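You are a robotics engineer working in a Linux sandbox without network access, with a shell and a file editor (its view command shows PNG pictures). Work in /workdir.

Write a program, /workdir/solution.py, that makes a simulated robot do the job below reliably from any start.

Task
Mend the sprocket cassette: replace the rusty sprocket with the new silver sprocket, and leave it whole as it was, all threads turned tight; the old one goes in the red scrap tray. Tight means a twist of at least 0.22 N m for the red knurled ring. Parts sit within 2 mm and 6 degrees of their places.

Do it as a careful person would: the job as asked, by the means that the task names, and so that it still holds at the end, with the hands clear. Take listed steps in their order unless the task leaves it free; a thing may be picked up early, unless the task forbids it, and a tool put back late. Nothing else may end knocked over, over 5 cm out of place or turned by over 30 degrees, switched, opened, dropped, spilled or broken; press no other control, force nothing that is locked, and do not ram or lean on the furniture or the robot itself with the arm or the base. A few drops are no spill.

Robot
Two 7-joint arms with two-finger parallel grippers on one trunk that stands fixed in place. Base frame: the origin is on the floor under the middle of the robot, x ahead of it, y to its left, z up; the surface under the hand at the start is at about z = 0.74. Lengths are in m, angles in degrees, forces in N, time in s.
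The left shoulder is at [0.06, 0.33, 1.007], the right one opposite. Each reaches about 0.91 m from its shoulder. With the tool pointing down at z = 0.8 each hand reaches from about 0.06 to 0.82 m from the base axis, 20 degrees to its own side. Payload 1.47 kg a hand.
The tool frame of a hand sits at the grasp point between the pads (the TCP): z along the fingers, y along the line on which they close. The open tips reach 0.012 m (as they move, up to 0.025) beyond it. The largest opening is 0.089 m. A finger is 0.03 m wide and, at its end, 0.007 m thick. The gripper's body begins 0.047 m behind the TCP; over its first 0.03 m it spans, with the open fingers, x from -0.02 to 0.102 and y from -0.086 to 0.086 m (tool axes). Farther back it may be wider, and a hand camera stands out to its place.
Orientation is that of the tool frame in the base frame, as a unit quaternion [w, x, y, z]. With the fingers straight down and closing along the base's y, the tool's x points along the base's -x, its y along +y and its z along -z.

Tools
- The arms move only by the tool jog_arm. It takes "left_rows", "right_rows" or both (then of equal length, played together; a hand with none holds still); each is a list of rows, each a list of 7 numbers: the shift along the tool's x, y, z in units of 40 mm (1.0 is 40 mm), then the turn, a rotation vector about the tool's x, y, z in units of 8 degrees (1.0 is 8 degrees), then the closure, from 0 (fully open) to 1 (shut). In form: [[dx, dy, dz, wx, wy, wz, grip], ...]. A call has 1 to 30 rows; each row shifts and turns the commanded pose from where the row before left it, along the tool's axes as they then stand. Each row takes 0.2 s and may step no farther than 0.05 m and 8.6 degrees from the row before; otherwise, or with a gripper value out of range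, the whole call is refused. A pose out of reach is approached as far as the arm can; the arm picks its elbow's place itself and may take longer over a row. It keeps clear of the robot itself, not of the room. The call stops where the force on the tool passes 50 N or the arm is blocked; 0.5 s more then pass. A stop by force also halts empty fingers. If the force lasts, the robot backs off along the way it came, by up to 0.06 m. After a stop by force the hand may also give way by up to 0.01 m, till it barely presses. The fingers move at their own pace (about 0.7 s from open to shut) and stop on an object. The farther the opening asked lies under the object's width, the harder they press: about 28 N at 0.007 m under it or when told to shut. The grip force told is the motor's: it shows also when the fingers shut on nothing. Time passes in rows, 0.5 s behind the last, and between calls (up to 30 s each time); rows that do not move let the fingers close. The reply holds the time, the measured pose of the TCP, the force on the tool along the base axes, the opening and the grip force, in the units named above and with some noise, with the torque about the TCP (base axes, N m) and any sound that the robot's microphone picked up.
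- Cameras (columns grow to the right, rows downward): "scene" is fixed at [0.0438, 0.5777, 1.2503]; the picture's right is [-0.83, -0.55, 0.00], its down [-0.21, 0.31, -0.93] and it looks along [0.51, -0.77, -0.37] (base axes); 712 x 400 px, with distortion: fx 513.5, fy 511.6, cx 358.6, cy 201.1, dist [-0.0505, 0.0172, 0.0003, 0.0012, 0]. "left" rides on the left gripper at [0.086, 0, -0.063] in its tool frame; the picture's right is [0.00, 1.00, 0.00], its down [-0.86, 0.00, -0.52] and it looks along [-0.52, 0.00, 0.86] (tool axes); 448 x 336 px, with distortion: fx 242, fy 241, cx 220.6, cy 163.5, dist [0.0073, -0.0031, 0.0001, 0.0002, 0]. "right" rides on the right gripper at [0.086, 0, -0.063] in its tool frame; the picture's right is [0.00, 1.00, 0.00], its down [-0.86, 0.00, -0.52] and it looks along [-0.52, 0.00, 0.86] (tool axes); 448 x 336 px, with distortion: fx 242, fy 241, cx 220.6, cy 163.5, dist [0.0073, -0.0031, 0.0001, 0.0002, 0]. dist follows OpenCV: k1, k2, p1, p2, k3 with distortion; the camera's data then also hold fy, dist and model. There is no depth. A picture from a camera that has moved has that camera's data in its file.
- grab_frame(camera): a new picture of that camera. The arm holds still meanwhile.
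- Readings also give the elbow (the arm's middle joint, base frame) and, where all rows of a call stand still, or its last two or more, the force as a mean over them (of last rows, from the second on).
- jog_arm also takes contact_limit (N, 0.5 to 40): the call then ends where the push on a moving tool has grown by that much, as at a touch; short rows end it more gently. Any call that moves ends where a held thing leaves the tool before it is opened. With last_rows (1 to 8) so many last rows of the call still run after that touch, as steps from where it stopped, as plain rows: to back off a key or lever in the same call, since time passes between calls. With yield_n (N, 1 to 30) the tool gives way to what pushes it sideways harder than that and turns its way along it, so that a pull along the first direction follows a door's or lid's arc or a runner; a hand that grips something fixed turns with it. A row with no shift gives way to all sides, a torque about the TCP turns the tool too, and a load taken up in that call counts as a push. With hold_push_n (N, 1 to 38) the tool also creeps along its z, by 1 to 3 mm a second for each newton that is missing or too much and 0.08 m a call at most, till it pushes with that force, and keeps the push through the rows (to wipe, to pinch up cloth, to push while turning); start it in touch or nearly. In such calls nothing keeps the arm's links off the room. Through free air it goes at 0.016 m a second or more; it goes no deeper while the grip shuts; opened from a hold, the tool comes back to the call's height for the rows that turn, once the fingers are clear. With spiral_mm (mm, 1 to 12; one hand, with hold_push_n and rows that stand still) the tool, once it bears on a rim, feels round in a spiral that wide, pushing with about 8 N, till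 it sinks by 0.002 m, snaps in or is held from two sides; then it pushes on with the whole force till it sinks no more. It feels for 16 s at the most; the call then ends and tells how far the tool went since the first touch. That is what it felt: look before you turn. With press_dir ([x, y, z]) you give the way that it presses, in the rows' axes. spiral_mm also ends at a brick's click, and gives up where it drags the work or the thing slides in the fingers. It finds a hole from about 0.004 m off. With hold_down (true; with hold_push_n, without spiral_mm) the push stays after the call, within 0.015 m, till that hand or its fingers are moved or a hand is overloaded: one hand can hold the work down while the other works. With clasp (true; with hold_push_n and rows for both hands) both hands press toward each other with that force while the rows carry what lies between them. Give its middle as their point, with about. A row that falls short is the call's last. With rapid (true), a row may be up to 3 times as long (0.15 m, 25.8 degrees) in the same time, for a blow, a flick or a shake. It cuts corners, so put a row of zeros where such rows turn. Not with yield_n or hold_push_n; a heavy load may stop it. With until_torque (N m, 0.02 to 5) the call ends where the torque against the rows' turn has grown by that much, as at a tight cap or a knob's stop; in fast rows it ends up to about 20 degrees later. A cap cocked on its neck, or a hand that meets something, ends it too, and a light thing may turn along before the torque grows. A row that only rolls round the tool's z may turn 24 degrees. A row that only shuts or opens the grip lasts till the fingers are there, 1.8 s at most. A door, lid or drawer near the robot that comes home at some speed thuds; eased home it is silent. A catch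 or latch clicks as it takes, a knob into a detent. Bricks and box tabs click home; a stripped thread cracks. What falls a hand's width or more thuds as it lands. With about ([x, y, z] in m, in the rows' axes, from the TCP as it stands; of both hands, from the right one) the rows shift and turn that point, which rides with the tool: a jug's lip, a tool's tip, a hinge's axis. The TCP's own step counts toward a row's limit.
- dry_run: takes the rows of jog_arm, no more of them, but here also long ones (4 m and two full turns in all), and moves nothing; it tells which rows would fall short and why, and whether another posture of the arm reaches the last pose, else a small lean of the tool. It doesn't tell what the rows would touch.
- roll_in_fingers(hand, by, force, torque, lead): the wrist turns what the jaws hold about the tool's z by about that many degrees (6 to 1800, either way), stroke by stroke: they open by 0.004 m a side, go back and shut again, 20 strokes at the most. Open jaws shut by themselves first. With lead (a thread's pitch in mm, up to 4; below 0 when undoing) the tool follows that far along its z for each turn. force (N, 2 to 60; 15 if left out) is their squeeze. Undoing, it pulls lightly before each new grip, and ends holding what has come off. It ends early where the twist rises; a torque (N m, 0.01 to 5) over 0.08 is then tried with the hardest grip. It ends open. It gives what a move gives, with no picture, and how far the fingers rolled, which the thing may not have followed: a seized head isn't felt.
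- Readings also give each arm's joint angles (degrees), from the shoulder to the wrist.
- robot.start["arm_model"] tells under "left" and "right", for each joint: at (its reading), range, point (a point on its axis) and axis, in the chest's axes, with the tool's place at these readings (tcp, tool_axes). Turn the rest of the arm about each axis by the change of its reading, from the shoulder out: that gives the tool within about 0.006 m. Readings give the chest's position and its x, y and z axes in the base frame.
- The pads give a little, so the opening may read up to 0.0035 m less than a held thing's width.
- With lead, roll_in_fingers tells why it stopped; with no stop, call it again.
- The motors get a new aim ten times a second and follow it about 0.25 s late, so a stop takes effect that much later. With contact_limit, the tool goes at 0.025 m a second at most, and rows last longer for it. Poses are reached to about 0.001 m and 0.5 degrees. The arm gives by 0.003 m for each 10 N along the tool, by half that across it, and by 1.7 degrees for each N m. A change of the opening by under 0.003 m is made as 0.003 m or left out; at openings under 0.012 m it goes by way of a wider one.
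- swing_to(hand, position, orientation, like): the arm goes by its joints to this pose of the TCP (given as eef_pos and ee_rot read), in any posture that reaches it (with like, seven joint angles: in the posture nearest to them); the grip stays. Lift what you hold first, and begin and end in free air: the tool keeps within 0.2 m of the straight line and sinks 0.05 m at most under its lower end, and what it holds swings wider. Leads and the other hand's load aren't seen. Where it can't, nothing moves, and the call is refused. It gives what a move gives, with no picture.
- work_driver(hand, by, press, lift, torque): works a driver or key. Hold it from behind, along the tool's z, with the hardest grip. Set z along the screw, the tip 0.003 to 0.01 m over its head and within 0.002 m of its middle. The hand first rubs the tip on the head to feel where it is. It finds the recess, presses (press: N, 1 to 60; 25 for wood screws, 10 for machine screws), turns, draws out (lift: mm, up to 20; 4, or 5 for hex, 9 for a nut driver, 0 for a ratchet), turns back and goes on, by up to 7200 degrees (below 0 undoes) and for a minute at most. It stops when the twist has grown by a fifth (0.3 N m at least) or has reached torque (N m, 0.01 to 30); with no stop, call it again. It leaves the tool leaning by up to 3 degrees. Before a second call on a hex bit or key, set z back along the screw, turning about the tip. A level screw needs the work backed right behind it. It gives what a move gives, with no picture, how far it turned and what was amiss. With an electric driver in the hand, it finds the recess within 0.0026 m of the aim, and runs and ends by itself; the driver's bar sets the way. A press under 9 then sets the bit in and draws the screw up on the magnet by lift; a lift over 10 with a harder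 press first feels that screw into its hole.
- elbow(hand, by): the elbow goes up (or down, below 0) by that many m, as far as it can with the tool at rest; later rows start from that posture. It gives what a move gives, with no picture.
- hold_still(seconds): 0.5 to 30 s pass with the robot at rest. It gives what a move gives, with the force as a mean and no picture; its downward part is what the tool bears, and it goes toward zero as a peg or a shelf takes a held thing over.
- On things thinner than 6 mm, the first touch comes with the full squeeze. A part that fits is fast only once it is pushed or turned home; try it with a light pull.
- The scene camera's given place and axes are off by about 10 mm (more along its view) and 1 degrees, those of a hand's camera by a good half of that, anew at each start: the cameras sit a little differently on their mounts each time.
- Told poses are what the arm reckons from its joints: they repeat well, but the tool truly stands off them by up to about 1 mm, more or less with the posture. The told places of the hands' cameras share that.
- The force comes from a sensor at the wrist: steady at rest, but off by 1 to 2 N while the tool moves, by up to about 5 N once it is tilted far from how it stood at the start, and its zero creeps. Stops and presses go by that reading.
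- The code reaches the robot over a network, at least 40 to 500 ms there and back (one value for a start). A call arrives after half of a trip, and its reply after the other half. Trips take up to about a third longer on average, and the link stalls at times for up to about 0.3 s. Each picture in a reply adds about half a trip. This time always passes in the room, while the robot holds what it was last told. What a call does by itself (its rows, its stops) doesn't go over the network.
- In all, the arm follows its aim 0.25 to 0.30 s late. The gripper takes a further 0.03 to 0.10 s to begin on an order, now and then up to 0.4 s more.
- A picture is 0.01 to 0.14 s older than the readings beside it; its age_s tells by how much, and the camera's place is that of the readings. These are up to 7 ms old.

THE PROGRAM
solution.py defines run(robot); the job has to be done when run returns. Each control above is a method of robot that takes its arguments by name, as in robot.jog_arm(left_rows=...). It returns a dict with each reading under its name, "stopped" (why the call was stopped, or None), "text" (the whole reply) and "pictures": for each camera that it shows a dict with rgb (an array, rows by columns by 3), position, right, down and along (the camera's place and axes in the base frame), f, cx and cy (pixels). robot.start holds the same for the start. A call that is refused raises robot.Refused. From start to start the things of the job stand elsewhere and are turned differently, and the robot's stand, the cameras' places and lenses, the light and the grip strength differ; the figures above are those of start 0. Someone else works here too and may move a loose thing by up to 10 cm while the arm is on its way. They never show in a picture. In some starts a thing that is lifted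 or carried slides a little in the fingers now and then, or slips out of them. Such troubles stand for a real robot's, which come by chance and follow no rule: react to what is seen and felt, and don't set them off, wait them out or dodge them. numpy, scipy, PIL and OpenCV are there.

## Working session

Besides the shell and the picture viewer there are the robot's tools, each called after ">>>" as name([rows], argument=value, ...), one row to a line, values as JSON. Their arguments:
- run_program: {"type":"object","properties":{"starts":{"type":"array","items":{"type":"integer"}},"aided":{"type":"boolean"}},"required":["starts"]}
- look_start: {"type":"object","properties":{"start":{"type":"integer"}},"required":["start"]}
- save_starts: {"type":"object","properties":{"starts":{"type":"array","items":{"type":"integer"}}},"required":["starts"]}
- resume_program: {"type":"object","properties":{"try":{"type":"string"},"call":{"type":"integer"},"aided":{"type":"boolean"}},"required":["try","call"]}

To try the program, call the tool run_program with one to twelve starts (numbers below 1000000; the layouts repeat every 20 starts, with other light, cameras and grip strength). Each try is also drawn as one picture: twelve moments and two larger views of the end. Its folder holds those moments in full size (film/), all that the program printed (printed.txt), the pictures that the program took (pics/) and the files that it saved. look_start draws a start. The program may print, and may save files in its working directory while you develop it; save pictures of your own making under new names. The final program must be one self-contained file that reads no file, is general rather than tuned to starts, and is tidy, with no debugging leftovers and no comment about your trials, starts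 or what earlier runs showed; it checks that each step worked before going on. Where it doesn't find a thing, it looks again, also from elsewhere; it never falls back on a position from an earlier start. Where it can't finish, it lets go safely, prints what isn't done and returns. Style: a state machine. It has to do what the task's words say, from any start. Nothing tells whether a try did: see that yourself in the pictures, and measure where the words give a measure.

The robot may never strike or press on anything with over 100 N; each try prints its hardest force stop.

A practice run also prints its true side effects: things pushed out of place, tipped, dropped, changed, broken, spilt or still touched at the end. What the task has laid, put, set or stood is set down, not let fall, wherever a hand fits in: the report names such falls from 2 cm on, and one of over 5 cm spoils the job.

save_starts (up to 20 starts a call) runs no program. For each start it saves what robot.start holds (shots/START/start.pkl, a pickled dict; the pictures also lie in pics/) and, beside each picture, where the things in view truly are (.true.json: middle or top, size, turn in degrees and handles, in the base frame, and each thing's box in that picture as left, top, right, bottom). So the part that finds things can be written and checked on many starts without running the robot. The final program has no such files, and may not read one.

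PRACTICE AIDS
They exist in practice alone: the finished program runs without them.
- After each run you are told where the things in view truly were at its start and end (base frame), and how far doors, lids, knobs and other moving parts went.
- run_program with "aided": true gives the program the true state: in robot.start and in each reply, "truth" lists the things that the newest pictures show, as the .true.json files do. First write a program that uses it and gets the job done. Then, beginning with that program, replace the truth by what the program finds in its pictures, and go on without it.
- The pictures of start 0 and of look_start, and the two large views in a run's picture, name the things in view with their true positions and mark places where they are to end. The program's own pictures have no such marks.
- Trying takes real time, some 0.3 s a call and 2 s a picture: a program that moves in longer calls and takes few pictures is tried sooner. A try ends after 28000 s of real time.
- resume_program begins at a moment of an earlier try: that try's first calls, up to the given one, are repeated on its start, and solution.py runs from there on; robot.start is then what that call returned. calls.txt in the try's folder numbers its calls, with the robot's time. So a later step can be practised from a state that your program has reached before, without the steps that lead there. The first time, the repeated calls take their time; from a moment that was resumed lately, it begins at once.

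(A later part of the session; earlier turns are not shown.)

```bash
cd /workdir && sed -n 880,1330p solution.py
```

```text
    def held(self):
        """Where the held part is."""
        return self.grasp.carried(self.place, self.axes)

    def touch(self, part, place, yaw=None, slack=0.004, normal=UP):
        """Feel the height of a part's top, expected at `place`, with the fingertips."""
        start = place - self.tips(part.touch_gap, normal) + (slack + 0.002) * normal
        self.rise(start[2])
        self.open(part.touch_gap)
        if not self.lean.any() and (apart(self.place, start) > 0.003 or yaw is not None and abs(yaw - self.yaw) > 3):
            self.move(at(start, self.aim[2]), yaw)
        self.jog(self.steps(start, yaw, 0.005) + along_fingers(2 * slack + 0.005), contact_limit=4.0)
        top = place[2] + (self.place + self.tips(self.gap, normal) - place) @ normal
        self.rise(self.place[2] + 0.002)
        return top

    def take(self, part, seen, hold):
        """From just over a part, put the fingers round it and grip it."""
        self.open(hold.width + 0.012)
        place, normal = hold.place(seen, tool_axes(self.yaw, self.lean)), seen.axes[:, 2]
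        self.jog(self.steps(place - hold.more * normal, None, 0.002), contact_limit=5.0)
        if (self.place - place) @ normal > 0.0015:
            raise Trouble(f"the fingers do not get round the {part.name}")
        self.grip(part, seen, hold)

    # The camera

    def look(self, past_load=False):
        reply = self.robot.grab_frame(camera=self.side)
        return self.view(reply["pictures"][self.side], past_load)

    def view(self, picture, past_load=False):
        if self.gains is None:
            self.gains = white_balance(picture)
        view = View(picture, self.mount, self.gains)
        tip = fingertips(self.gap) + 0.0005
        for side in (-1, 1):
            finger = [(x, side * (self.gap / 2 + y), z) for x in (-0.016, 0.016)
                      for y, z in ((-0.0004, tip), (0.009, tip), (-0.0004, -0.03), (0.04, -0.03))]
            view.hide(np.array(finger) @ self.axes.T + self.place, 1 if self.calibrated else 4)
        if past_load and self.load:
            view.hide(self.load.body(self.held().place))
        return view

    def inspect_load(self, view=None):
        """Measure how the held part sits in the fingers. Tells whether it sits level and at the depth it was taken."""
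        if not self.calibrated:
            return False
        part, expected, view = self.load, self.held(), view or self.look()
        seen = part.find(view, expected.place, 0.012, [expected.place[2]], expected, 2.5, 6.0)
        if seen is None:
            return False
        doubt = np.clip(0.8 * (seen.place[2] - expected.place[2]), -0.0008, 0.0008)
        seen = part.orient(view, seen, expected.yaw).at_height(seen.place[2] - doubt, view.eye)
        self.grasp = seen.within(self.place, self.axes)
        return seen.tilt < 4 and abs(self.grasp.place[2] - self.depth) < 0.0018


# ---------------------------------------------------------------- the job

class Repair:
    """A state machine: each state does one step, checks it and returns the next state."""

    def __init__(self, robot):
        self.robot = robot
        self.arms = [Arm(robot, "left"), Arm(robot, "right")]
        self.main = self.arm = None     # the arm that works at the hub; the arm now at work
        self.ring = Ring()
        self.black = Sprocket("black sprocket", "grey", 12, 0.0261, -0.008)
        self.gold = Sprocket("gold sprocket", "gold", 13, 0.0282, -0.013)
        self.rusty = Sprocket("rusty sprocket", "brown", 14, 0.0300, -0.018, WORN_TOOTH)
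        self.silver = Sprocket("silver sprocket", "grey", 14, 0.0302, -0.018)
        self.largest = Sprocket("largest sprocket", "grey", 24, 0.0502, -0.0373)
        self.stack = [self.rusty, self.gold, self.black, self.ring]
        self.goal = [self.silver, self.gold, self.black, self.ring]
        self.part = None                # the part that the present step is about
        self.fallen = None              # a part that has slipped out of the fingers
        self.hub, self.top = None, TABLE_Z - TABLE
        self.clues = []                 # (teeth, turn) of the sprockets as they sat on the hub
        self.tray = None                # its middle and the way of its long side
        self.floor = self.bare = None   # a raster on the table, and which of its cells are bare
        self.bad_spots = []             # places where a part could not be laid down
        self.missed_at = None           # where a part was last missed
        self.bad_grips = []             # (hold, yaw) of the grips that have failed on a loose part
        self.scrapped = self.threaded = self.tight = False
        self.visits = Counter()

    def run(self):
        state = self.choose
        while state:
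            try:
                state = state()
            except Lost as trouble:
                print(trouble)
                state = self.note_loss
            except (Trouble, ValueError, self.robot.Refused) as trouble:
                print(trouble)
                state = self.recover
            if state not in (None, self.choose, self.give_up):
                self.visits[state.__name__, self.part] += 1
                if self.visits[state.__name__, self.part] > 12:
                    state = self.give_up

    def attempt(self, state):
        """How often this state has been entered before, for the present part."""
        return self.visits[state.__name__, self.part] - 1

    def choose(self):
        """Decide from what is where on the next step."""
        if not self.clues:
            return self.find_cassette
        if self.tray is None:
            return self.survey
        wanted = self.goal[len(self.stack)] if self.scrapped and len(self.stack) < len(self.goal) else None
        if self.arm.load:
            self.part = self.arm.load
            if self.part is self.rusty:
                return self.scrap if self.reaches(self.arm, self.tray[0]) else self.lay_down
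            if self.part.flipped:
                return self.turn_over
            return self.fit if self.part is wanted and self.arm is self.main else self.lay_down
        if self.fallen:
            self.part = self.fallen
            return self.fetch
        if self.rusty in self.stack:
            self.part = self.stack[-1]
            return self.unscrew if self.part is self.ring else self.pull
        if wanted or not self.scrapped:
            self.part = wanted or self.rusty
            return self.fetch
        self.part = self.ring
        return self.screw_down if not self.threaded else self.tighten if not self.tight else self.finish

    def recover(self):
        """After a failed step, let go of a part that is still on the hub, and get the hand out of a tight place."""
        arm = self.arm or self.arms[0]
        if arm.load in self.stack:
            arm.open(arm.gap + 0.012)
        if arm.lean.any() or arm.place[2] < self.table + 0.07:
            self.withdraw()
        return self.choose

    # ------------------------------------------------------------ getting about

    @property
    def table(self):
        return self.top + TABLE

    @property
    def high(self):
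        return self.top + OVER_AXLE

    @property
    def widest(self):
        """The middle of the largest sprocket."""
        return at(self.hub, self.top + self.largest.seat)

    def reaches(self, arm, place):
        """Whether the arm gets to that place without dipping under the axle's height on the way."""
        return arm.ceiling(place) > self.high - 0.01

    def in_reach(self, place):
        return any(self.reaches(arm, place) for arm in self.arms)

    def other(self, arm):
        return self.arms[arm is self.arms[0]]

    def use(self, arm):
        """Let this arm work, with the other out of the way."""
        if arm is not self.arm:
            self.stow(self.other(arm))
            self.arm = arm
        return arm

    def stow(self, arm):
        arm.rise(self.high)
        arm.swing(np.array([0.30, 0.40 * arm.sign, 1.12]), 50 * arm.sign, self.top + SWING)

    def travel(self, place, yaw):
        """Go up over the axle's height, across, and down."""
        arm = self.arm
        if not self.reaches(arm, place):
            raise Trouble(f"the place is out of the {arm.side} arm's reach")
        if apart(arm.place, place) > 0.02 or abs(arm.yaw - yaw) > 12:
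            arm.rise(self.high)
            if arm.load and arm.wound_up():
                arm.swing(arm.place, arm.yaw, self.top + SWING)
            elif not arm.load and (arm.wound_up() or abs(arm.yaw - yaw) > 100):
                arm.swing(place, yaw, self.top + SWING)
            arm.move(at(place, max(place[2], self.high)), yaw, stride=0.03, lean=UPRIGHT)
        if abs(arm.place[2] - place[2]) > 0.003 or apart(arm.place, place) > 0.003 or abs(arm.yaw - yaw) > 2:
            arm.move(place, yaw, stride=0.03)

    def clearance(self, place, axes):
        """The room between the cassette and the hand that works down at the table."""
        if place[2] > self.widest[2]:
            return math.inf
        x, y, _ = ((circle(self.largest.radius) + self.widest - place) @ axes).T

        def beside(x, y):
            return np.hypot(np.maximum(x, 0), np.maximum(y, 0))

        wrist = np.hypot(x, y) - 0.052
        fingers = beside(abs(x) - 0.025, abs(y) - 0.088)
        camera = beside(abs(x - 0.062) - 0.062, abs(y) - 0.035)
        return float(np.min([wrist, fingers, camera]))

    def awkwardness(self, place, yaw, lean=UPRIGHT):
        """Low where the hand is clear of the cassette, has its camera on the robot's side and turns little."""
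        room = self.clearance(place, tool_axes(yaw, lean))
        return (1000 * max(0, 0.035 - room) + 5000 * max(0, 0.01 - room)
                + 0.03 * abs(wrap(yaw)) + max(0, abs(wrap(yaw)) - 95)
                + (0.04 if self.arm.load else 0.01) * abs(yaw - self.arm.yaw))

    def yaws(self, place):
        low, high = self.arm.yaw_range(place)
        return np.arange(low - 10, high + 10, 2.0)

    def best_yaw(self, place, dislike=lambda yaw: 0):
        return min(self.yaws(place), key=lambda yaw: self.awkwardness(place, yaw) + dislike(yaw))

    def back(self, place, axes):
        """Where the hand stands before it reaches in: back along its fingers or, at the hub, straight above."""
        return place + (0.05 * UP if place[2] > self.widest[2] else -0.09 * axes[:, 2])

    def withdraw(self):
        """Draw the hand back the way that it has reached in, and set it upright."""
        arm = self.arm
        place = self.back(arm.aim, arm.aim_axes)
        arm.feel(-0.012, limit=15.0)
        arm.move(place, stride=0.02)
        if arm.lean.any():
            arm.move(place, lean=UPRIGHT)

    def best_grip(self, part, crowded):
        """Hold, yaw and lean for a loose part. The hand closes in the part's plane, and may tip about that line."""
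        seen, options = part.seen, []
        square = yaw_and_lean(seen.axes @ DOWN, 0.0)[1]
        holds = [part.rim, *part.walls] if apart(seen.place, self.hub) > 0.03 else [part.rim]
        turns = {round(part.grip_yaw(seen.yaw, yaw), 3) for yaw in self.yaws(seen.place)}
        for hold, turn in itertools.product(holds, turns):
            cost = self.unhandy(turn) + 40 * abs(tool_axes(turn, square)[2, 1])
            cost += sum(100 * max(crowded(way) - 0.015, 0) for way in hold.ways(turn))
            cost += sum(15 + 30 * math.cos(math.radians(turn - yaw)) ** 4
                        for bad, yaw in self.bad_grips if bool(bad.aside) == bool(hold.aside))
            for tip in np.outer(hold.tippings(), (1, -1)).flat:
                yaw, lean = yaw_and_lean(tool_axes(turn, square) @ turn_about([0, tip, 0]), turn)
                lean = lean if np.linalg.norm(lean) > 5 else UPRIGHT
                axes = tool_axes(yaw, lean)
                place = hold.place(seen, axes)
                start = self.back(place, axes)
                room = min(self.clearance(place, axes), place[2] + min(HAND_CORNERS @ axes[2]) - self.table - 0.015)
                if room > 0 and self.arm.ceiling(start, lean) > start[2] - 0.01:
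                    risk = 20 + 0.7 * abs(tip) if hold.aside else 2.5 * abs(tip)
                    options.append((cost + risk + self.awkwardness(place, yaw, lean), hold, yaw, lean))
        if not options:
            self.missed_at, part.seen = seen.place, None
            raise Trouble(f"the hand has no room to get at the {part.name}")
        return min(options, key=lambda option: option[0])[1:]

    def over(self, place):
        """Where the hand stands to look at a loose part: above it, but not against the cassette."""
        out = place[:2] - self.hub
        if place[2] < self.widest[2]:
            out *= max(1.0, 0.115 / np.linalg.norm(out))
        return at(self.hub + out, place[2] + 0.07)

    def lookouts(self, first=None):
        """Views of the table from high up, each from another place."""
        places = [] if first is None else [(min(first[0] - 0.06, self.hub[0] - 0.1), first[1])]
        places += [self.hub + [-back, aside] for back in (0.15, 0.27, 0.0) for aside in (0, 0.17, -0.17)]
        places += [self.hub + [-0.1, aside * self.arm.sign] for aside in (0.4, 0.6)]
        for x, y in places:
            place = self.arm.nearest((max(x, 0.28), y, self.table + 0.28))
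            self.travel(place, self.arm.in_range(place, 0.0))
            yield self.arm.look(past_load=True)

    # ------------------------------------------------------------ finding things

    def first_views(self):
        """What the hands' cameras show at the start; after a failure, new pictures from elsewhere."""
        attempt = self.attempt(self.find_cassette)
        for arm in self.arms:
            if attempt:
                place = (0.25 + 0.08 * (attempt % 3), (0.05 + 0.1 * (attempt % 2)) * arm.sign, self.table + 0.34)
                self.use(arm)
                self.travel(np.array(place), 20 * arm.sign)
                yield arm.look()
            else:
                yield arm.view(self.robot.start["pictures"][arm.side])

    def find_cassette(self):
        """Look for the red ring over a toothed cone, then make sure of it from above."""
        grid = Grid((0.55, 0.0), 0.45, 0.0015)

        def evidence(view):
            red = cv2.dilate(np.maximum(self.ring.match(view, grid, self.top)[0], 0), np.ones((7, 7)))
            teeth = self.largest.match(view, grid, self.top + self.largest.seat)[0]
            return cv2.dilate(red * (teeth + 0.1), np.ones((11, 11)))

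        score = sum(map(evidence, self.first_views()))
        for _ in range(4):
            guess = grid.place(peak(score))
            arm = self.use(min(self.arms, key=lambda a: apart(a.shoulder, guess)))
            place = arm.nearest(at(guess - [0.03, 0], self.table + 0.31))
            self.travel(place, arm.in_range(place, 0.0))
            view = arm.look()
            ring = self.ring.find_roughly(view, guess, self.top)
            if ring and self.largest.under(view, ring):
                self.hub, self.main = ring.at_height(self.top, view.eye).place[:2], arm
                return self.measure_cassette
            score += evidence(view)
            score[grid.distance(guess) < 0.04] = -np.inf
        raise Trouble("the cassette is not in sight")

    def measure_cassette(self):
        """Look at the cassette from all round, to place both it and the camera, and feel its height."""
        arm, sightings = self.main, []
        arm.open()
        yaws = np.linspace(*arm.yaw_range(self.hub), 4)[::arm.sign]
        for back, z, yaw in [(0.05, 0.09, yaws[0])] + [(0, 0.04, yaw) for yaw in yaws] + [(0.05, 0.065, yaws[3])]:
            if abs(yaw - arm.yaw) > 45:
                arm.twist(yaw - arm.yaw)
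            arm.move(arm.nearest(at(self.hub - [back, 0], self.top + z)), yaw)
            view = arm.look()
            ring = self.ring.find_roughly(view, self.hub, self.top)
            both = ((self.ring, ring), (self.largest, ring and self.largest.under(view, ring)))
            sightings += [(view, part, seen) for part, seen in both if seen]

        def placed(top):
            return calibrate([(view, part, top + part.seat, seen) for view, part, seen in sightings])

        place = at(placed(self.top)[1], self.top)
        self.travel(at(place, self.high), arm.easy_yaw(place))
        top = arm.touch(self.ring, place, slack=0.008)
        arm.rise(self.high)
        if abs(top - self.top) > 0.0075:
            raise Trouble("the ring is not at the height at which it was seen")
        mount, hub, true = placed(top)
        teeth = self.largest.teeth
        turns = np.radians([seen.yaw for (_, part, _), seen in zip(sightings, true) if part is self.largest])
        if len(turns) < 2:
            raise Trouble("the largest sprocket is not in sight")
        self.hub, self.top, arm.mount, arm.calibrated = hub, top, mount, True
        self.clues.append((teeth, np.degrees(np.angle(np.exp(1j * teeth * turns).sum())) / teeth))
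        return self.choose

    def survey(self):
        """Before anything is taken apart: find the tray, the new sprocket and room to lay things down."""
        self.arm.open()
        tray = None
        for view in self.lookouts():
            self.map_table(view)
            found = find_tray(view, self.hub, self.table)
            if found and (not tray or found[0] > tray[0]):
                tray = found
            self.silver.seen = self.silver.seen or self.find_loose(self.silver, view, self.hub, 0.4)
            if tray and self.silver.seen and len(self.free_spots([self.main])) >= 3:
                self.tray = tray[1:]
                return self.choose
        raise Trouble("the scrap tray, the silver sprocket or room on the table is not in sight")

    def find_loose(self, part, view, around, within, least=0.5):
        """A sighting of a part that lies on the table, on the board, on one of its pegs or aslant."""
        heights = [self.table + part.height, self.top + BOARD + part.height, self.top + PEG_TOP]
        if part.seen:
            heights = [part.seen.place[2]] + [z for z in heights if abs(z - part.seen.place[2]) > 0.005]
        elif part is self.silver:
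            heights.reverse()
        tries = [([z], None, 2.0, 3.0, 0.0) for z in heights]
        tries.append(([part.seen.place[2] if part.seen else self.table + 0.014], part.seen, 6.0, 15.0, 0.15))
        found, best = None, least
        for *how, doubt in tries:
            seen = part.find(view, around, within, *how)
            if seen and seen.quality - doubt > best and self.in_reach(seen.place):
                found, best = seen, seen.quality - doubt
            if best > 0.7:
                break
        return found

    def map_table(self, view):
        if self.bare is None:
            self.floor = Grid(self.hub - [0.1, 0], 0.4, 0.004)
            self.bare = np.zeros(self.floor.x.shape, bool)
        bare, _, self.arm.wood = bare_table(view, self.floor, self.table, self.arm.wood)
        self.bare |= bare

    def lying(self):
        """Where loose parts are known to lie."""
        return [part.seen.place for part in self.goal + [self.rusty] if part.seen]

    def free_spots(self, arms):
        """Places on bare table, in front of the hub and as near to it as the hand has room for."""
        floor = self.floor
        room = cv2.distanceTransform(self.bare.astype(np.uint8), cv2.DIST_L2, 5) * floor.cell
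        usable = (room > 0.05) & (floor.distance(self.hub) > 0.15) & (floor.x > 0.27) & (floor.x < self.hub[0])
        for arm in arms:
            usable &= (floor.distance(arm.shoulder) > 0.3) & (floor.distance(arm.shoulder) < 0.67)
        for place in self.lying():
            usable &= floor.distance(place) > 0.09
        for spot in self.bad_spots:
            usable &= floor.distance(spot) > 0.04
        cost, spots = floor.distance(self.hub) + 4 * np.maximum(0.07 - room, 0), []
        while usable.any() and len(spots) < 3:
            spots.append(floor.place(peak(np.where(usable, -cost, -np.inf))))
            usable &= floor.distance(spots[-1]) > 0.09
        return spots

    def hub_yaw(self):
        """The turn of the splines: of those that the largest sprocket allows, the one that fits the rest."""
        teeth, yaw = self.clues[0]
        return max(yaw + np.arange(teeth) * 360 / teeth,
                   key=lambda turn: sum(math.cos(math.radians(n * (turn - seen))) for n, seen in self.clues))

    def feel_top(self, part, expected=0.0, slack=0.004):
        """How far the top of the stack stands over the seat of this part."""
        arm = self.use(self.main)
        if arm.load:
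            arm.open(part.width + 0.012)
        if apart(arm.place, self.hub) > 0.006:
            self.travel(at(self.hub, self.high), arm.in_range(self.hub, arm.yaw))
        return arm.touch(part, at(self.hub, self.top + part.seat + expected), slack=slack) - self.top - part.seat

    # ------------------------------------------------------------ the ring

    def regrip_ring(self, yaw):
        """Let go of the ring, turn the wrist back and grip it again, just over the black sprocket."""
        arm, ring = self.main, self.ring
        arm.open(ring.width + 0.011)
        if abs(yaw - arm.yaw) > 20:
            arm.twist(yaw - arm.yaw)
        arm.move(at(self.hub, self.top - 0.005 + fingertips(ring.width)), yaw, stride=0.004)
        arm.grip(ring, Sighting(at(self.hub, self.top + RING_FREE), np.eye(3)), ring.rim)

    def unscrew(self):
        """Undo the ring stroke by stroke till it follows a light pull."""
        arm, ring = self.use(self.main), self.ring
        arm.open(ring.width + 0.012)
        self.travel(at(self.hub, self.high), arm.easy_yaw(self.hub))
        risen = self.feel_top(ring, RING_FREE / 2, slack=0.006)
        low, high = arm.yaw_range(self.hub)
        for stroke in range(12):
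            self.regrip_ring(low)
            if stroke == 0:
                arm.twist(45, stride=5)
            arm.twist(high - arm.yaw, PITCH * (high - arm.yaw) / 360)
            risen += PITCH * (high - low) / 360
            if risen > RING_FREE - 0.001:
                arm.grasp = Sighting(at(self.hub, self.top + RING_FREE), np.eye(3)).within(arm.place, arm.axes)
                if not arm.feel(-0.012, limit=6.0):
                    self.stack.remove(ring)
```

```bash
cd /workdir && sed -n 1330,1826p solution.py
```

```text
                    self.stack.remove(ring)
                    arm.rise(self.high + 0.005)
                    arm.inspect_load()
                    return self.lay_down
        arm.open(ring.width + 0.012)
        raise Trouble("the ring does not come off")

    def screw_down(self):
        """Turn the ring on till it meets the sprockets. If it jams or does not catch, take it off again."""
        arm, ring = self.main, self.ring
        over, jams = self.feel_top(ring, RING_FREE / 2, slack=0.006), 0
        low, high = arm.yaw_range(self.hub)
        for stroke in range(14):
            self.regrip_ring(high)
            stopped = arm.twist(low - high, PITCH * (low - high) / 360, until_torque=0.15)
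            if stopped or stroke == 2:
                over = self.feel_top(ring, over / 2, slack=over / 2 + 0.003)
                self.threaded = stopped and over < 0.0008
                if self.threaded:
                    return self.choose
                jams += stopped
                if jams > 1 or not stopped and over > RING_FREE - 0.0007:
                    break
        print("the ring does not run down its thread")
        return self.unscrew

    def tighten(self):
        """Turn the ring on till the wrist feels well more than the twist asked for, and feel that it is down."""
        arm, ring = self.main, self.ring
        if self.attempt(self.tighten):
            self.feel_top(ring)
        self.regrip_ring(arm.easy_yaw(self.hub))
        self.tight = arm.turn_tight(TIGHT * max(1.8 - 0.2 * self.attempt(self.tighten), 1.25))
        if self.feel_top(ring) > 0.0008:
            self.threaded = self.tight = False
        if not self.tight:
            raise Trouble("the ring is not tight yet")
        return self.choose

    # ------------------------------------------------------------ parts off the hub and onto it

    def pull(self):
        """Draw the top sprocket off the hub."""
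        arm, part = self.use(self.main), self.part
        near = arm.in_range(self.hub, 0.0) + (25 + 20 * (self.attempt(self.pull) % 4)) * arm.sign
        self.travel(at(self.hub, self.high), part.grip_yaw(self.hub_yaw(), near))
        over = self.feel_top(part)
        if not -0.002 < over < 0.004:
            return self.note_loss
        self.grip_top(part, over)
        if len(self.stack) > 1 and self.clings(part):
            self.lower(part, self.top + part.seat)
            raise Trouble(f"the {self.stack[-2].name} clings to the {part.name}")
        self.lift_off(part)
        view = arm.look()
        if arm.inspect_load(view) and part.home_yaw is None:
            part.home_yaw = arm.held().yaw
            self.clues += [(part.teeth, part.home_yaw), (SPLINES, part.home_yaw)]
        view.hide(circle(part.radius - 0.001, -0.001) + arm.held().place)
        if self.stack and not self.seen_seated(self.stack[-1], view):
            self.stack.append(part)
            for _ in self.stack:
                if self.lower(part, self.top + part.seat):
                    break
            raise Trouble(f"the {self.stack[-2].name} has come off with the {part.name}")
        return self.choose

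    def seen_seated(self, part, view):
        seat = Sighting(at(self.hub, self.top + part.seat), np.eye(3))
        return part.coloured(view, seat) or part.find(view, self.hub, 0.004, [seat.place[2]]) is not None

    def grip_top(self, part, over):
        top = at(self.hub, self.top + part.seat + over)
        self.main.take(part, Sighting(top, turn_z(self.seat_yaw(part))), part.rim)

    def draw_up(self, part, top):
        """Draw the gripped part up the splines till its top is that high. Where it snags, the hand gives way."""
        arm = self.main
        if all(arm.feel(min(arm.held().place[2] - top, -0.002), limit=15.0) for _ in range(4)):
            raise Trouble(f"the {part.name} sticks on the hub")

    def clings(self, part):
        """Twist the gripped sprocket where it is off the splines and the next one is not, which parts the two.

        Tells whether they cling together all the same: the wrist then feels the splines.
        """
        arm = self.main
        self.draw_up(part, self.top + HUB_RIM + part.height)
        yaw, slack = arm.yaw, arm.torque[2]
        for angle in (6, -6, 7, -7):
            arm.twist(yaw + angle - arm.yaw, stride=3.2)
            stiff = abs(arm.torque[2] - slack) > 0.08
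            if not stiff:
                break
        arm.twist(yaw - arm.yaw, stride=4)
        return stiff

    def lift_off(self, part):
        self.draw_up(part, max(self.main.held().place[2], self.top + HUB_RIM) + 0.008)
        self.stack.remove(part)
        self.main.rise(self.high)

    def seat_yaw(self, part):
        """The turn that fits the splines and is nearest to how the part sat before."""
        yaw = self.hub_yaw()
        return yaw if part.home_yaw is None else part.home_yaw + wrap(yaw - part.home_yaw, 360 / SPLINES)

    def fitting_yaw(self, nudge=0.0):
        """The hand's yaw at which the held part fits the splines, if the wrist allows just as it sat before."""
        arm, part = self.main, self.main.load
        if part is self.ring:
            return arm.in_range(self.hub, arm.yaw)
        same = arm.yaw + wrap(self.seat_yaw(part) + nudge - arm.held().yaw)
        skips = sorted(range(-12, 13), key=lambda k: (k % SPLINES != 0, abs(k)))
        return next(yaw for yaw in same + np.array(skips) * 360 / SPLINES if abs(yaw - arm.easy_yaw(self.hub)) < 160)

    def lower(self, part, top):
        """Bring the held part down till its top is at that height. Tells whether it got there."""
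        arm = self.main

        def short():
            return arm.held().place[2] - top

        for _ in range(4):
            before = short()
            arm.feel(before + 0.004, limit=3.0)
            if not 0.001 < short() < before - 0.001:
                break
        if short() > 0.001:
            arm.press()
        if short() > 0.0018:
            arm.press(spiral_mm=4)
        return short() < 0.003 and apart(arm.held().place, self.hub) < 0.004

    def fit(self):
        """Lower the held part onto the hub and let go of it."""
        arm, part = self.main, self.part
        rest = RING_FREE if part is self.ring else part.seat
        entry = RING_FREE if part is self.ring else HUB_RIM + part.height
        for nudge in (0.0, 0.0, 2.9, -2.9):
            self.travel(at(self.hub, self.high + 0.003), self.fitting_yaw())
            if not arm.inspect_load() and self.attempt(self.fit) < 4:
                print(f"the {part.name} has slid in the fingers")
                return self.lay_down
            yaw = self.fitting_yaw(nudge)
            place = at(self.hub, self.top + entry + 0.004) - tool_axes(yaw) @ arm.grasp.place
            arm.move(at(place, arm.aim[2]), yaw)
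            arm.move(place, yaw, stride=0.01, settle=3)
            arm.centre(place)
            if self.lower(part, self.top + rest):
                self.stack.append(part)
                return self.check_seat
            arm.feel(-0.008, limit=15.0)
        print(f"the {part.name} does not go onto the hub")
        return self.lay_down

    def check_seat(self):
        """Feel and see that the part lies on its seat."""
        arm, part = self.main, self.part
        rest = RING_FREE if part is self.ring else 0.0
        over = self.feel_top(part, rest)
        if abs(over - rest) > 0.0012:
            print(f"the {part.name} does not lie on its seat")
            self.grip_top(part, over)
            self.lift_off(part)
            return self.lay_down
        arm.rise(self.high)
        arm.open()
        if not self.looks_askew(part, rest):
            return self.choose
        arm.move(arm.aim, arm.yaw + math.copysign(90, arm.easy_yaw(self.hub) - arm.yaw))
        if not self.looks_askew(part, rest):
            return self.choose
        print(f"the {part.name} lies askew on the hub")
        self.stack.remove(part)
        return self.note_loss

    def looks_askew(self, part, rest):
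        seat = Sighting(at(self.hub, self.top + part.seat + rest), turn_z(self.seat_yaw(part)))
        seen = part.find(self.main.look(), self.hub, 0.012, [seat.place[2]], seat, 2.0, 6.0)
        return seen and seen.quality > 0.5 and (apart(seen.place, self.hub) > 0.003 or seen.tilt > 6)

    # ------------------------------------------------------------ at the table

    def note_loss(self):
        """The part is neither in the hand nor on its seat: it has to be looked for."""
        part, self.missed_at = self.part, at(self.arm.place, self.table + 0.01)
        self.arm.open(min(self.arm.gap + 0.024, WIDE_OPEN))
        if part in self.stack and part is not self.ring:
            self.stack.remove(part)
        if part not in self.stack:
            self.fallen, part.seen, part.oriented = part, None, False
        return self.recover

    def leads(self, part):
        """Places where a part may lie: where it was missed, the hub, clear sightings, then its tint and faint ones."""
        yield self.missed_at
        if part is self.fallen:
            yield at(self.hub, self.top + HUB_RIM)
        views, faint = [], []
        for view in self.lookouts(self.missed_at):
            views.append(view)
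            seen = self.find_loose(part, view, self.arm.place, 0.35, least=0.35)
            if seen and seen.quality > 0.65:
                yield seen.place
            elif seen:
                faint.append(seen)
        faint = [seen.place for seen in sorted(faint, key=lambda seen: -seen.quality)]
        patches = part.patches(views, Grid(self.hub - [0.15, 0], 0.35, 0.002), self.table + 0.02)
        for pair in itertools.zip_longest(patches, faint):
            yield from (place for place in pair if place is not None)

    def search(self, part):
        """Find a part that is not where it was. Each lead is looked at from all round."""
        arm, tried, widest = self.use(self.main), [], self.widest
        arm.open()
        for place in self.leads(part):
            if any(np.linalg.norm(place - other) < 0.025 for other in tried) or not self.in_reach(place):
                continue
            tried.append(place)
            stand, views = arm.nearest((np.clip(place[0], 0.34, self.hub[0] + 0.05), place[1], self.high + 0.01)), []
            yaws = np.linspace(*arm.yaw_range(stand), 4)
            self.travel(stand, min(yaws[[0, 3]], key=lambda yaw: abs(yaw - arm.yaw)))
            for yaw in sorted(yaws, key=lambda yaw: abs(yaw - arm.yaw)):
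                arm.twist(yaw - arm.yaw)
                arm.move(stand, yaw)
                views.append(arm.look())
                if place[2] < widest[2]:
                    views[-1].hide(np.vstack([circle(self.largest.radius) + widest, at(self.hub, self.top + 0.008)]))
            seen = part.find_leaning(views, place)
            if seen and self.in_reach(seen.place):
                return seen.levelled()
        self.visits["fetch", part] += 3     # a whole search in vain counts as several tries
        raise Trouble(f"the {part.name} is not in sight")

    def arm_for(self, part):
        """The arm to pick a part up with: the one that can take it to its goal, if that reaches it."""
        arm = self.main if part is not self.rusty or self.reaches(self.main, self.tray[0]) else self.other(self.main)
        return self.use(arm if self.reaches(arm, part.seen.place) else self.other(arm))

    def unhandy(self, yaw):
        """Speaks against a grip from which the wrist cannot give a sprocket its turn."""
        arm, part = self.arm, self.part
        if arm is not self.main or not part.oriented or part in (self.ring, self.rusty):
            return 0
        return 8 * (abs(wrap(yaw + self.seat_yaw(part) - part.seen.yaw - arm.easy_yaw(self.hub))) > 145)

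    def floor_under(self, part, top):
        """The height of what a level part lies on, given its top: the tray's floor, the board or the table."""
        if tray_margin(self.tray, top) > 0.015:
            return self.table + TRAY_FLOOR
        return self.top + BOARD if top[2] > self.top + BOARD + part.plate - 0.001 else self.table

    def crowding(self, view, part):
        """Gives, for a finger at a bearing from the part, the share of its ground that something else takes."""
        place, patch = part.seen.place, Grid(part.seen.place, 0.065, 0.003)
        view.hide(part.body(place))
        bare, seen, _ = bare_table(view, patch, self.table, self.arm.wood)
        taken = seen & ~bare & (place[2] < self.table + part.height + 0.008)
        if tray_margin(self.tray, place) > 0.015 and redness(view.plan(patch, self.table)[0])[seen].mean() > 0.3:
            taken = tray_margin(self.tray, patch.points(0.0)) < 0.006
        points = patch.points(0.0)[taken] - at(place, 0.0)

        def share(way):
            out, across, _ = (points @ turn_z(way)).T
            return np.sum((abs(across) < 0.02) & (0 < out) & (out < part.radius + 0.025)) * patch.cell ** 2 / 0.002

        return share

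    def on_seat(self, part):
        """Whether a sprocket that was looked for has fallen just where it sits in the cassette."""
        off = np.linalg.norm(part.seen.place - at(self.hub, self.top + part.seat))
        return part is not self.ring and off < 0.0035 and not part.seen.tilt

    def fetch(self):
        """Go to a loose part and have a close look at it."""
        part, fresh = self.part, self.part.seen is None
        self.arm.open()
        if fresh:
            part.seen, part.oriented = self.search(part), False
            if self.on_seat(part):
                self.stack.append(part)
                self.fallen = part.seen = None
                return self.check_seat
        arm, level = self.arm_for(part), not (fresh and part.seen.tilt)
        if part.seen.tilt > 80:
            return self.topple
        arm.open()
        if level and not arm.calibrated:
            self.measure_camera(part)
        self.travel(self.over(part.seen.place), self.best_yaw(part.seen.place, self.unhandy))
        view = arm.look()
        seen = level and self.find_loose(part, view, part.seen.place, 0.015)
        if seen:
            part.seen = part.orient(view, seen, part.seen.yaw if part.oriented else None).levelled()
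            part.oriented = True
        elif not fresh:
            self.missed_at, part.seen = part.seen.place, None
            raise Trouble(f"the {part.name} is not where it was")
        return self.pick_up(part, view)

    def pick_up(self, part, view):
        """Grip the part that this view shows and lift it. One that is not held square is laid down first."""
        arm, seen, normal = self.arm, part.seen, part.seen.axes[:, 2]
        hold, yaw, lean = self.best_grip(part, self.crowding(view, part))
        axes, awkward = tool_axes(yaw, lean), seen.tilt or lean.any() or hold.aside
        place = hold.place(seen, axes)
        self.bad_grips.append((hold, yaw))
        self.missed_at, part.flipped = seen.place, False
        if awkward:
            part.seen = None        # if this fails, it may have shifted
        if awkward or abs(yaw - arm.yaw) > 25:
            self.travel(self.back(place, axes), yaw)
            arm.move(self.back(place, axes), yaw, lean=lean)
        if hold.aside:
            arm.open(hold.width + 0.012)
            arm.move(place + 0.012 * normal, stride=0.005)
        else:
            top = arm.touch(part, seen.place, yaw, normal=normal)
            if not -0.003 < top - seen.place[2] < 0.0045:
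                raise Trouble(f"the {part.name} is not where it was seen")
            lowest = at(seen.place, min(top, seen.place[2]))
            if not seen.tilt and part.lies_flipped(lowest[2] - self.floor_under(part, lowest)):
                part.flipped, hold = True, part.upturned
                top = min(top, seen.place[2] + 0.001)       # the fingertips may have felt the collar
            else:
                hold = hold._replace(bite=min(hold.bite, top - self.table - 0.0008), more=min(seen.tilt, 25) / 5000)
            seen = seen.at_height(top, view.eye)
        arm.take(part, seen, hold)
        part.seen, self.fallen, self.bad_grips = None, None, []
        self.withdraw()
        if not part.flipped:
            arm.inspect_load()
        return self.lay_down if awkward and part is not self.rusty else self.choose

    def topple(self):
        """Push a part that stands on its rim over by its upper edge, so that it comes to lie face up."""
        arm, part = self.arm, self.part
        seen, face = part.seen, at(part.seen.axes[:, 2], 0.0)
        self.missed_at, part.seen = at(seen.place - part.radius * face, self.table + 0.01), None
        start = seen.place + 0.025 * face + (part.radius - 0.008 + fingertips(0.0)) * UP
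        yaw = self.best_yaw(start)
        if min(self.clearance(place, tool_axes(yaw)) for place in (start, start - 0.04 * face)) <= 0:
            raise Trouble(f"the hand has no room to get at the {part.name}")
        self.travel(start + 0.04 * UP, yaw)
        arm.open(0.0)
        if not arm.feel(0.04):
            arm.jog(arm.steps(start - 0.04 * face, None, 0.004), contact_limit=6.0)
        self.withdraw()
        return self.fetch

    def turn_over(self):
        """Hand a part that is upside down to the other arm, which grips it from its other side."""
        giver, taker, part = self.arm, self.other(self.arm), self.part
        giver.rise(self.top + SWING)
        if self.attempt(self.turn_over) or giver.place[1] * giver.sign < 0.05:
            aside = 0.2 + 0.05 * (self.attempt(self.turn_over) % 3)
            giver.swing(np.array(HAND_OVER) + [0.02, aside * giver.sign, 0], 0.0, self.top + SWING)
        giver.swing_to(np.array(HAND_OVER), tool_axes(-90 * giver.sign, (-90 * giver.sign, 0)))
        held = giver.held()
        top = Sighting(held.place - part.plate * held.axes[:, 2], held.axes @ turn_about([180, 0, 0]))
        axes = giver.axes @ turn_about([180, 0, 0]) @ turn_z(100 * giver.sign)
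        try:
            taker.open(part.width + 0.012)
            taker.swing_to(top.place - 0.09 * axes[:, 2], axes)
            taker.move(top.place - (fingertips(part.width) + 0.004) * axes[:, 2], stride=0.02)
            taker.take(part, top, part.rim)
            self.arm = taker
            giver.open(giver.gap + 0.012)
        except Trouble as trouble:
            print(trouble)
        holder, empty = self.arm, self.other(self.arm)
        part.flipped = holder is giver
        empty.move(empty.aim - 0.08 * empty.axes[:, 2], stride=0.02)
        self.stow(empty)
        holder.swing(holder.place, holder.in_range(holder.place, 0.0), self.top + SWING)
        return self.lay_down if part.flipped else self.choose

    def measure_camera(self, part):
        """Calibrate the helping arm's camera on a loose part."""
        arm, sightings, place = self.arm, [], part.seen.place
        low, high = arm.yaw_range(place)
        yaws = np.linspace(max(low, -120), min(high, 120), 3)[::arm.sign]
        for back, z, yaw in [(0.06, 0.2, yaws[0])] + [(0, 0.14, yaw) for yaw in yaws] + [(0.05, 0.16, yaws[2])]:
            self.travel(arm.nearest(place + [-back, 0, z]), yaw)
            view = arm.look()
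            seen = part.find_roughly(view, place, place[2])
            sightings += [(view, part, place[2], seen)] if seen else []
        part.seen = None
        arm.mount, axis, true = calibrate(sightings)
        arm.calibrated, part.seen = True, Sighting(at(axis, place[2]), turn_z(true[0].yaw))
        part.oriented = False

    def put(self, floor):
        """Set the held part down on a surface at that height, and draw the hand back."""
        arm, part, above = self.arm, self.arm.load, self.arm.place[2]
        droop = part.radius * math.sin(math.radians(arm.held().tilt))     # a tilted part meets it that much sooner

        def room():
            return min(arm.held().place[2] - part.height, arm.place[2] - fingertips(arm.gap)) - floor

        arm.move(arm.aim - [0, 0, room() - droop - 0.018], stride=0.02)
        arm.feel(0.028 if droop < 0.004 else 0.02)      # pushed on, it would be levered out of the fingers
        if abs(room() - droop) > 0.007:
            arm.rise(above)
            raise Trouble(f"the {part.name} does not come down where it should")
        seen = arm.held()
        arm.open(arm.gap + 0.009)
        part.seen, part.oriented = Sighting(at(seen.place, floor + part.height), turn_z(seen.yaw)), True
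        arm.move(part.seen.place + [0, 0, 0.07], stride=0.01)

    def lay_down(self):
        """Lay the held part on bare table, where the arm that needs it next can reach it."""
        arm, part = self.arm, self.part
        arms = self.arms if part is self.rusty or arm is not self.main else [arm]
        if not self.free_spots(arms):
            self.bare[:] = False
            for view in self.lookouts():
                self.map_table(view)
                if self.free_spots(arms):
                    break
            else:
                raise Trouble("there is no room on the table")
        spot = self.free_spots(arms)[0]
        self.travel(at(spot, self.table + 0.125), self.best_yaw(at(spot, self.table)))
        arm.inspect_load()
        patch = Grid(spot, 0.045, 0.003)
        bare, seen, _ = bare_table(arm.look(past_load=True), patch, self.table, arm.wood)
        self.bad_spots.append(spot)
        if (seen & ~bare & (patch.distance(spot) < 0.045)).mean() > 0.03:
            self.bare[:] = False
            raise Trouble("something lies on the chosen spot")
        self.put(self.table)
        self.bad_spots.pop()
        return self.choose

    def scrap(self):
        """Set the rusty sprocket down in the middle of the tray, and see that the tray's red lies all round it."""
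        arm = self.arm
        for height in (0.2, 0.13):
            middle, way = self.tray
            yaw = self.best_yaw(at(middle, self.table), lambda yaw: 6 * math.cos(math.radians(yaw - way)) ** 2)
            self.travel(at(middle, self.table + height), yaw)
            found = find_tray(arm.look(past_load=True), middle, self.table)
            if found is None:
                found = next(filter(None, (find_tray(v, self.hub, self.table) for v in self.lookouts())), None)
            if found is None:
                raise Trouble("the scrap tray is not in sight")
            if found[0] > 0.6 or apart(found[1], middle) > 0.025:
                self.tray = found[1:]
            if apart(self.tray[0], middle) > 0.02:
                raise Trouble("the scrap tray is not where it was")
        arm.move(at(self.tray[0] + arm.place[:2] - arm.held().place[:2], arm.place[2]))
        self.put(self.table + TRAY_FLOOR)
        view, place = arm.look(), self.rusty.seen.place
        (face, ground), _ = view.sample(view.project(np.stack([circle(0.022), circle(0.039, -0.005)]) + place))
        paler = np.median(face[:, 1] / (face[:, 0] + 1)) / np.median(ground[:, 1] / (ground[:, 0] + 1))
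        self.scrapped = paler > 1.15 and (redness(ground) > 0.4).mean() > 0.7
        if not self.scrapped:
            raise Trouble("the rusty sprocket is not seen in the tray")
        return self.choose

    # ------------------------------------------------------------ the end

    def finish(self):
        self.arm.open()
        self.stow(self.main)
        print("The cassette is mended and the rusty sprocket lies in the scrap tray.")
        return None

    def give_up(self):
        """Set down what is held, take the hand away and tell what is left to do."""
        arm = self.arm or self.arms[0]
        if arm.load and arm.load not in self.stack:
            self.part = arm.load
            if not self.manages(self.lay_down) and arm.load:
                self.manages(self.put, self.table)
        self.manages(arm.open)
        self.manages(self.stow, arm)
        left = ["the rusty sprocket is not in the scrap tray"] * (not self.scrapped)
        left += [f"the {part.name} is not on the hub" for part in self.goal if part not in self.stack]
        left += ["the ring is not tightened"] * (not self.tight)
        print("Not done: " + "; ".join(left or ["the hand is not clear"]) + ".")
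        return None

    def manages(self, step, *arguments):
        """Do a step of the retreat. Tells whether it worked."""
        try:
            step(*arguments)
        except (Trouble, self.robot.Refused) as trouble:
            print(trouble)
            return False
        return True


def run(robot):
    Repair(robot).run()
```

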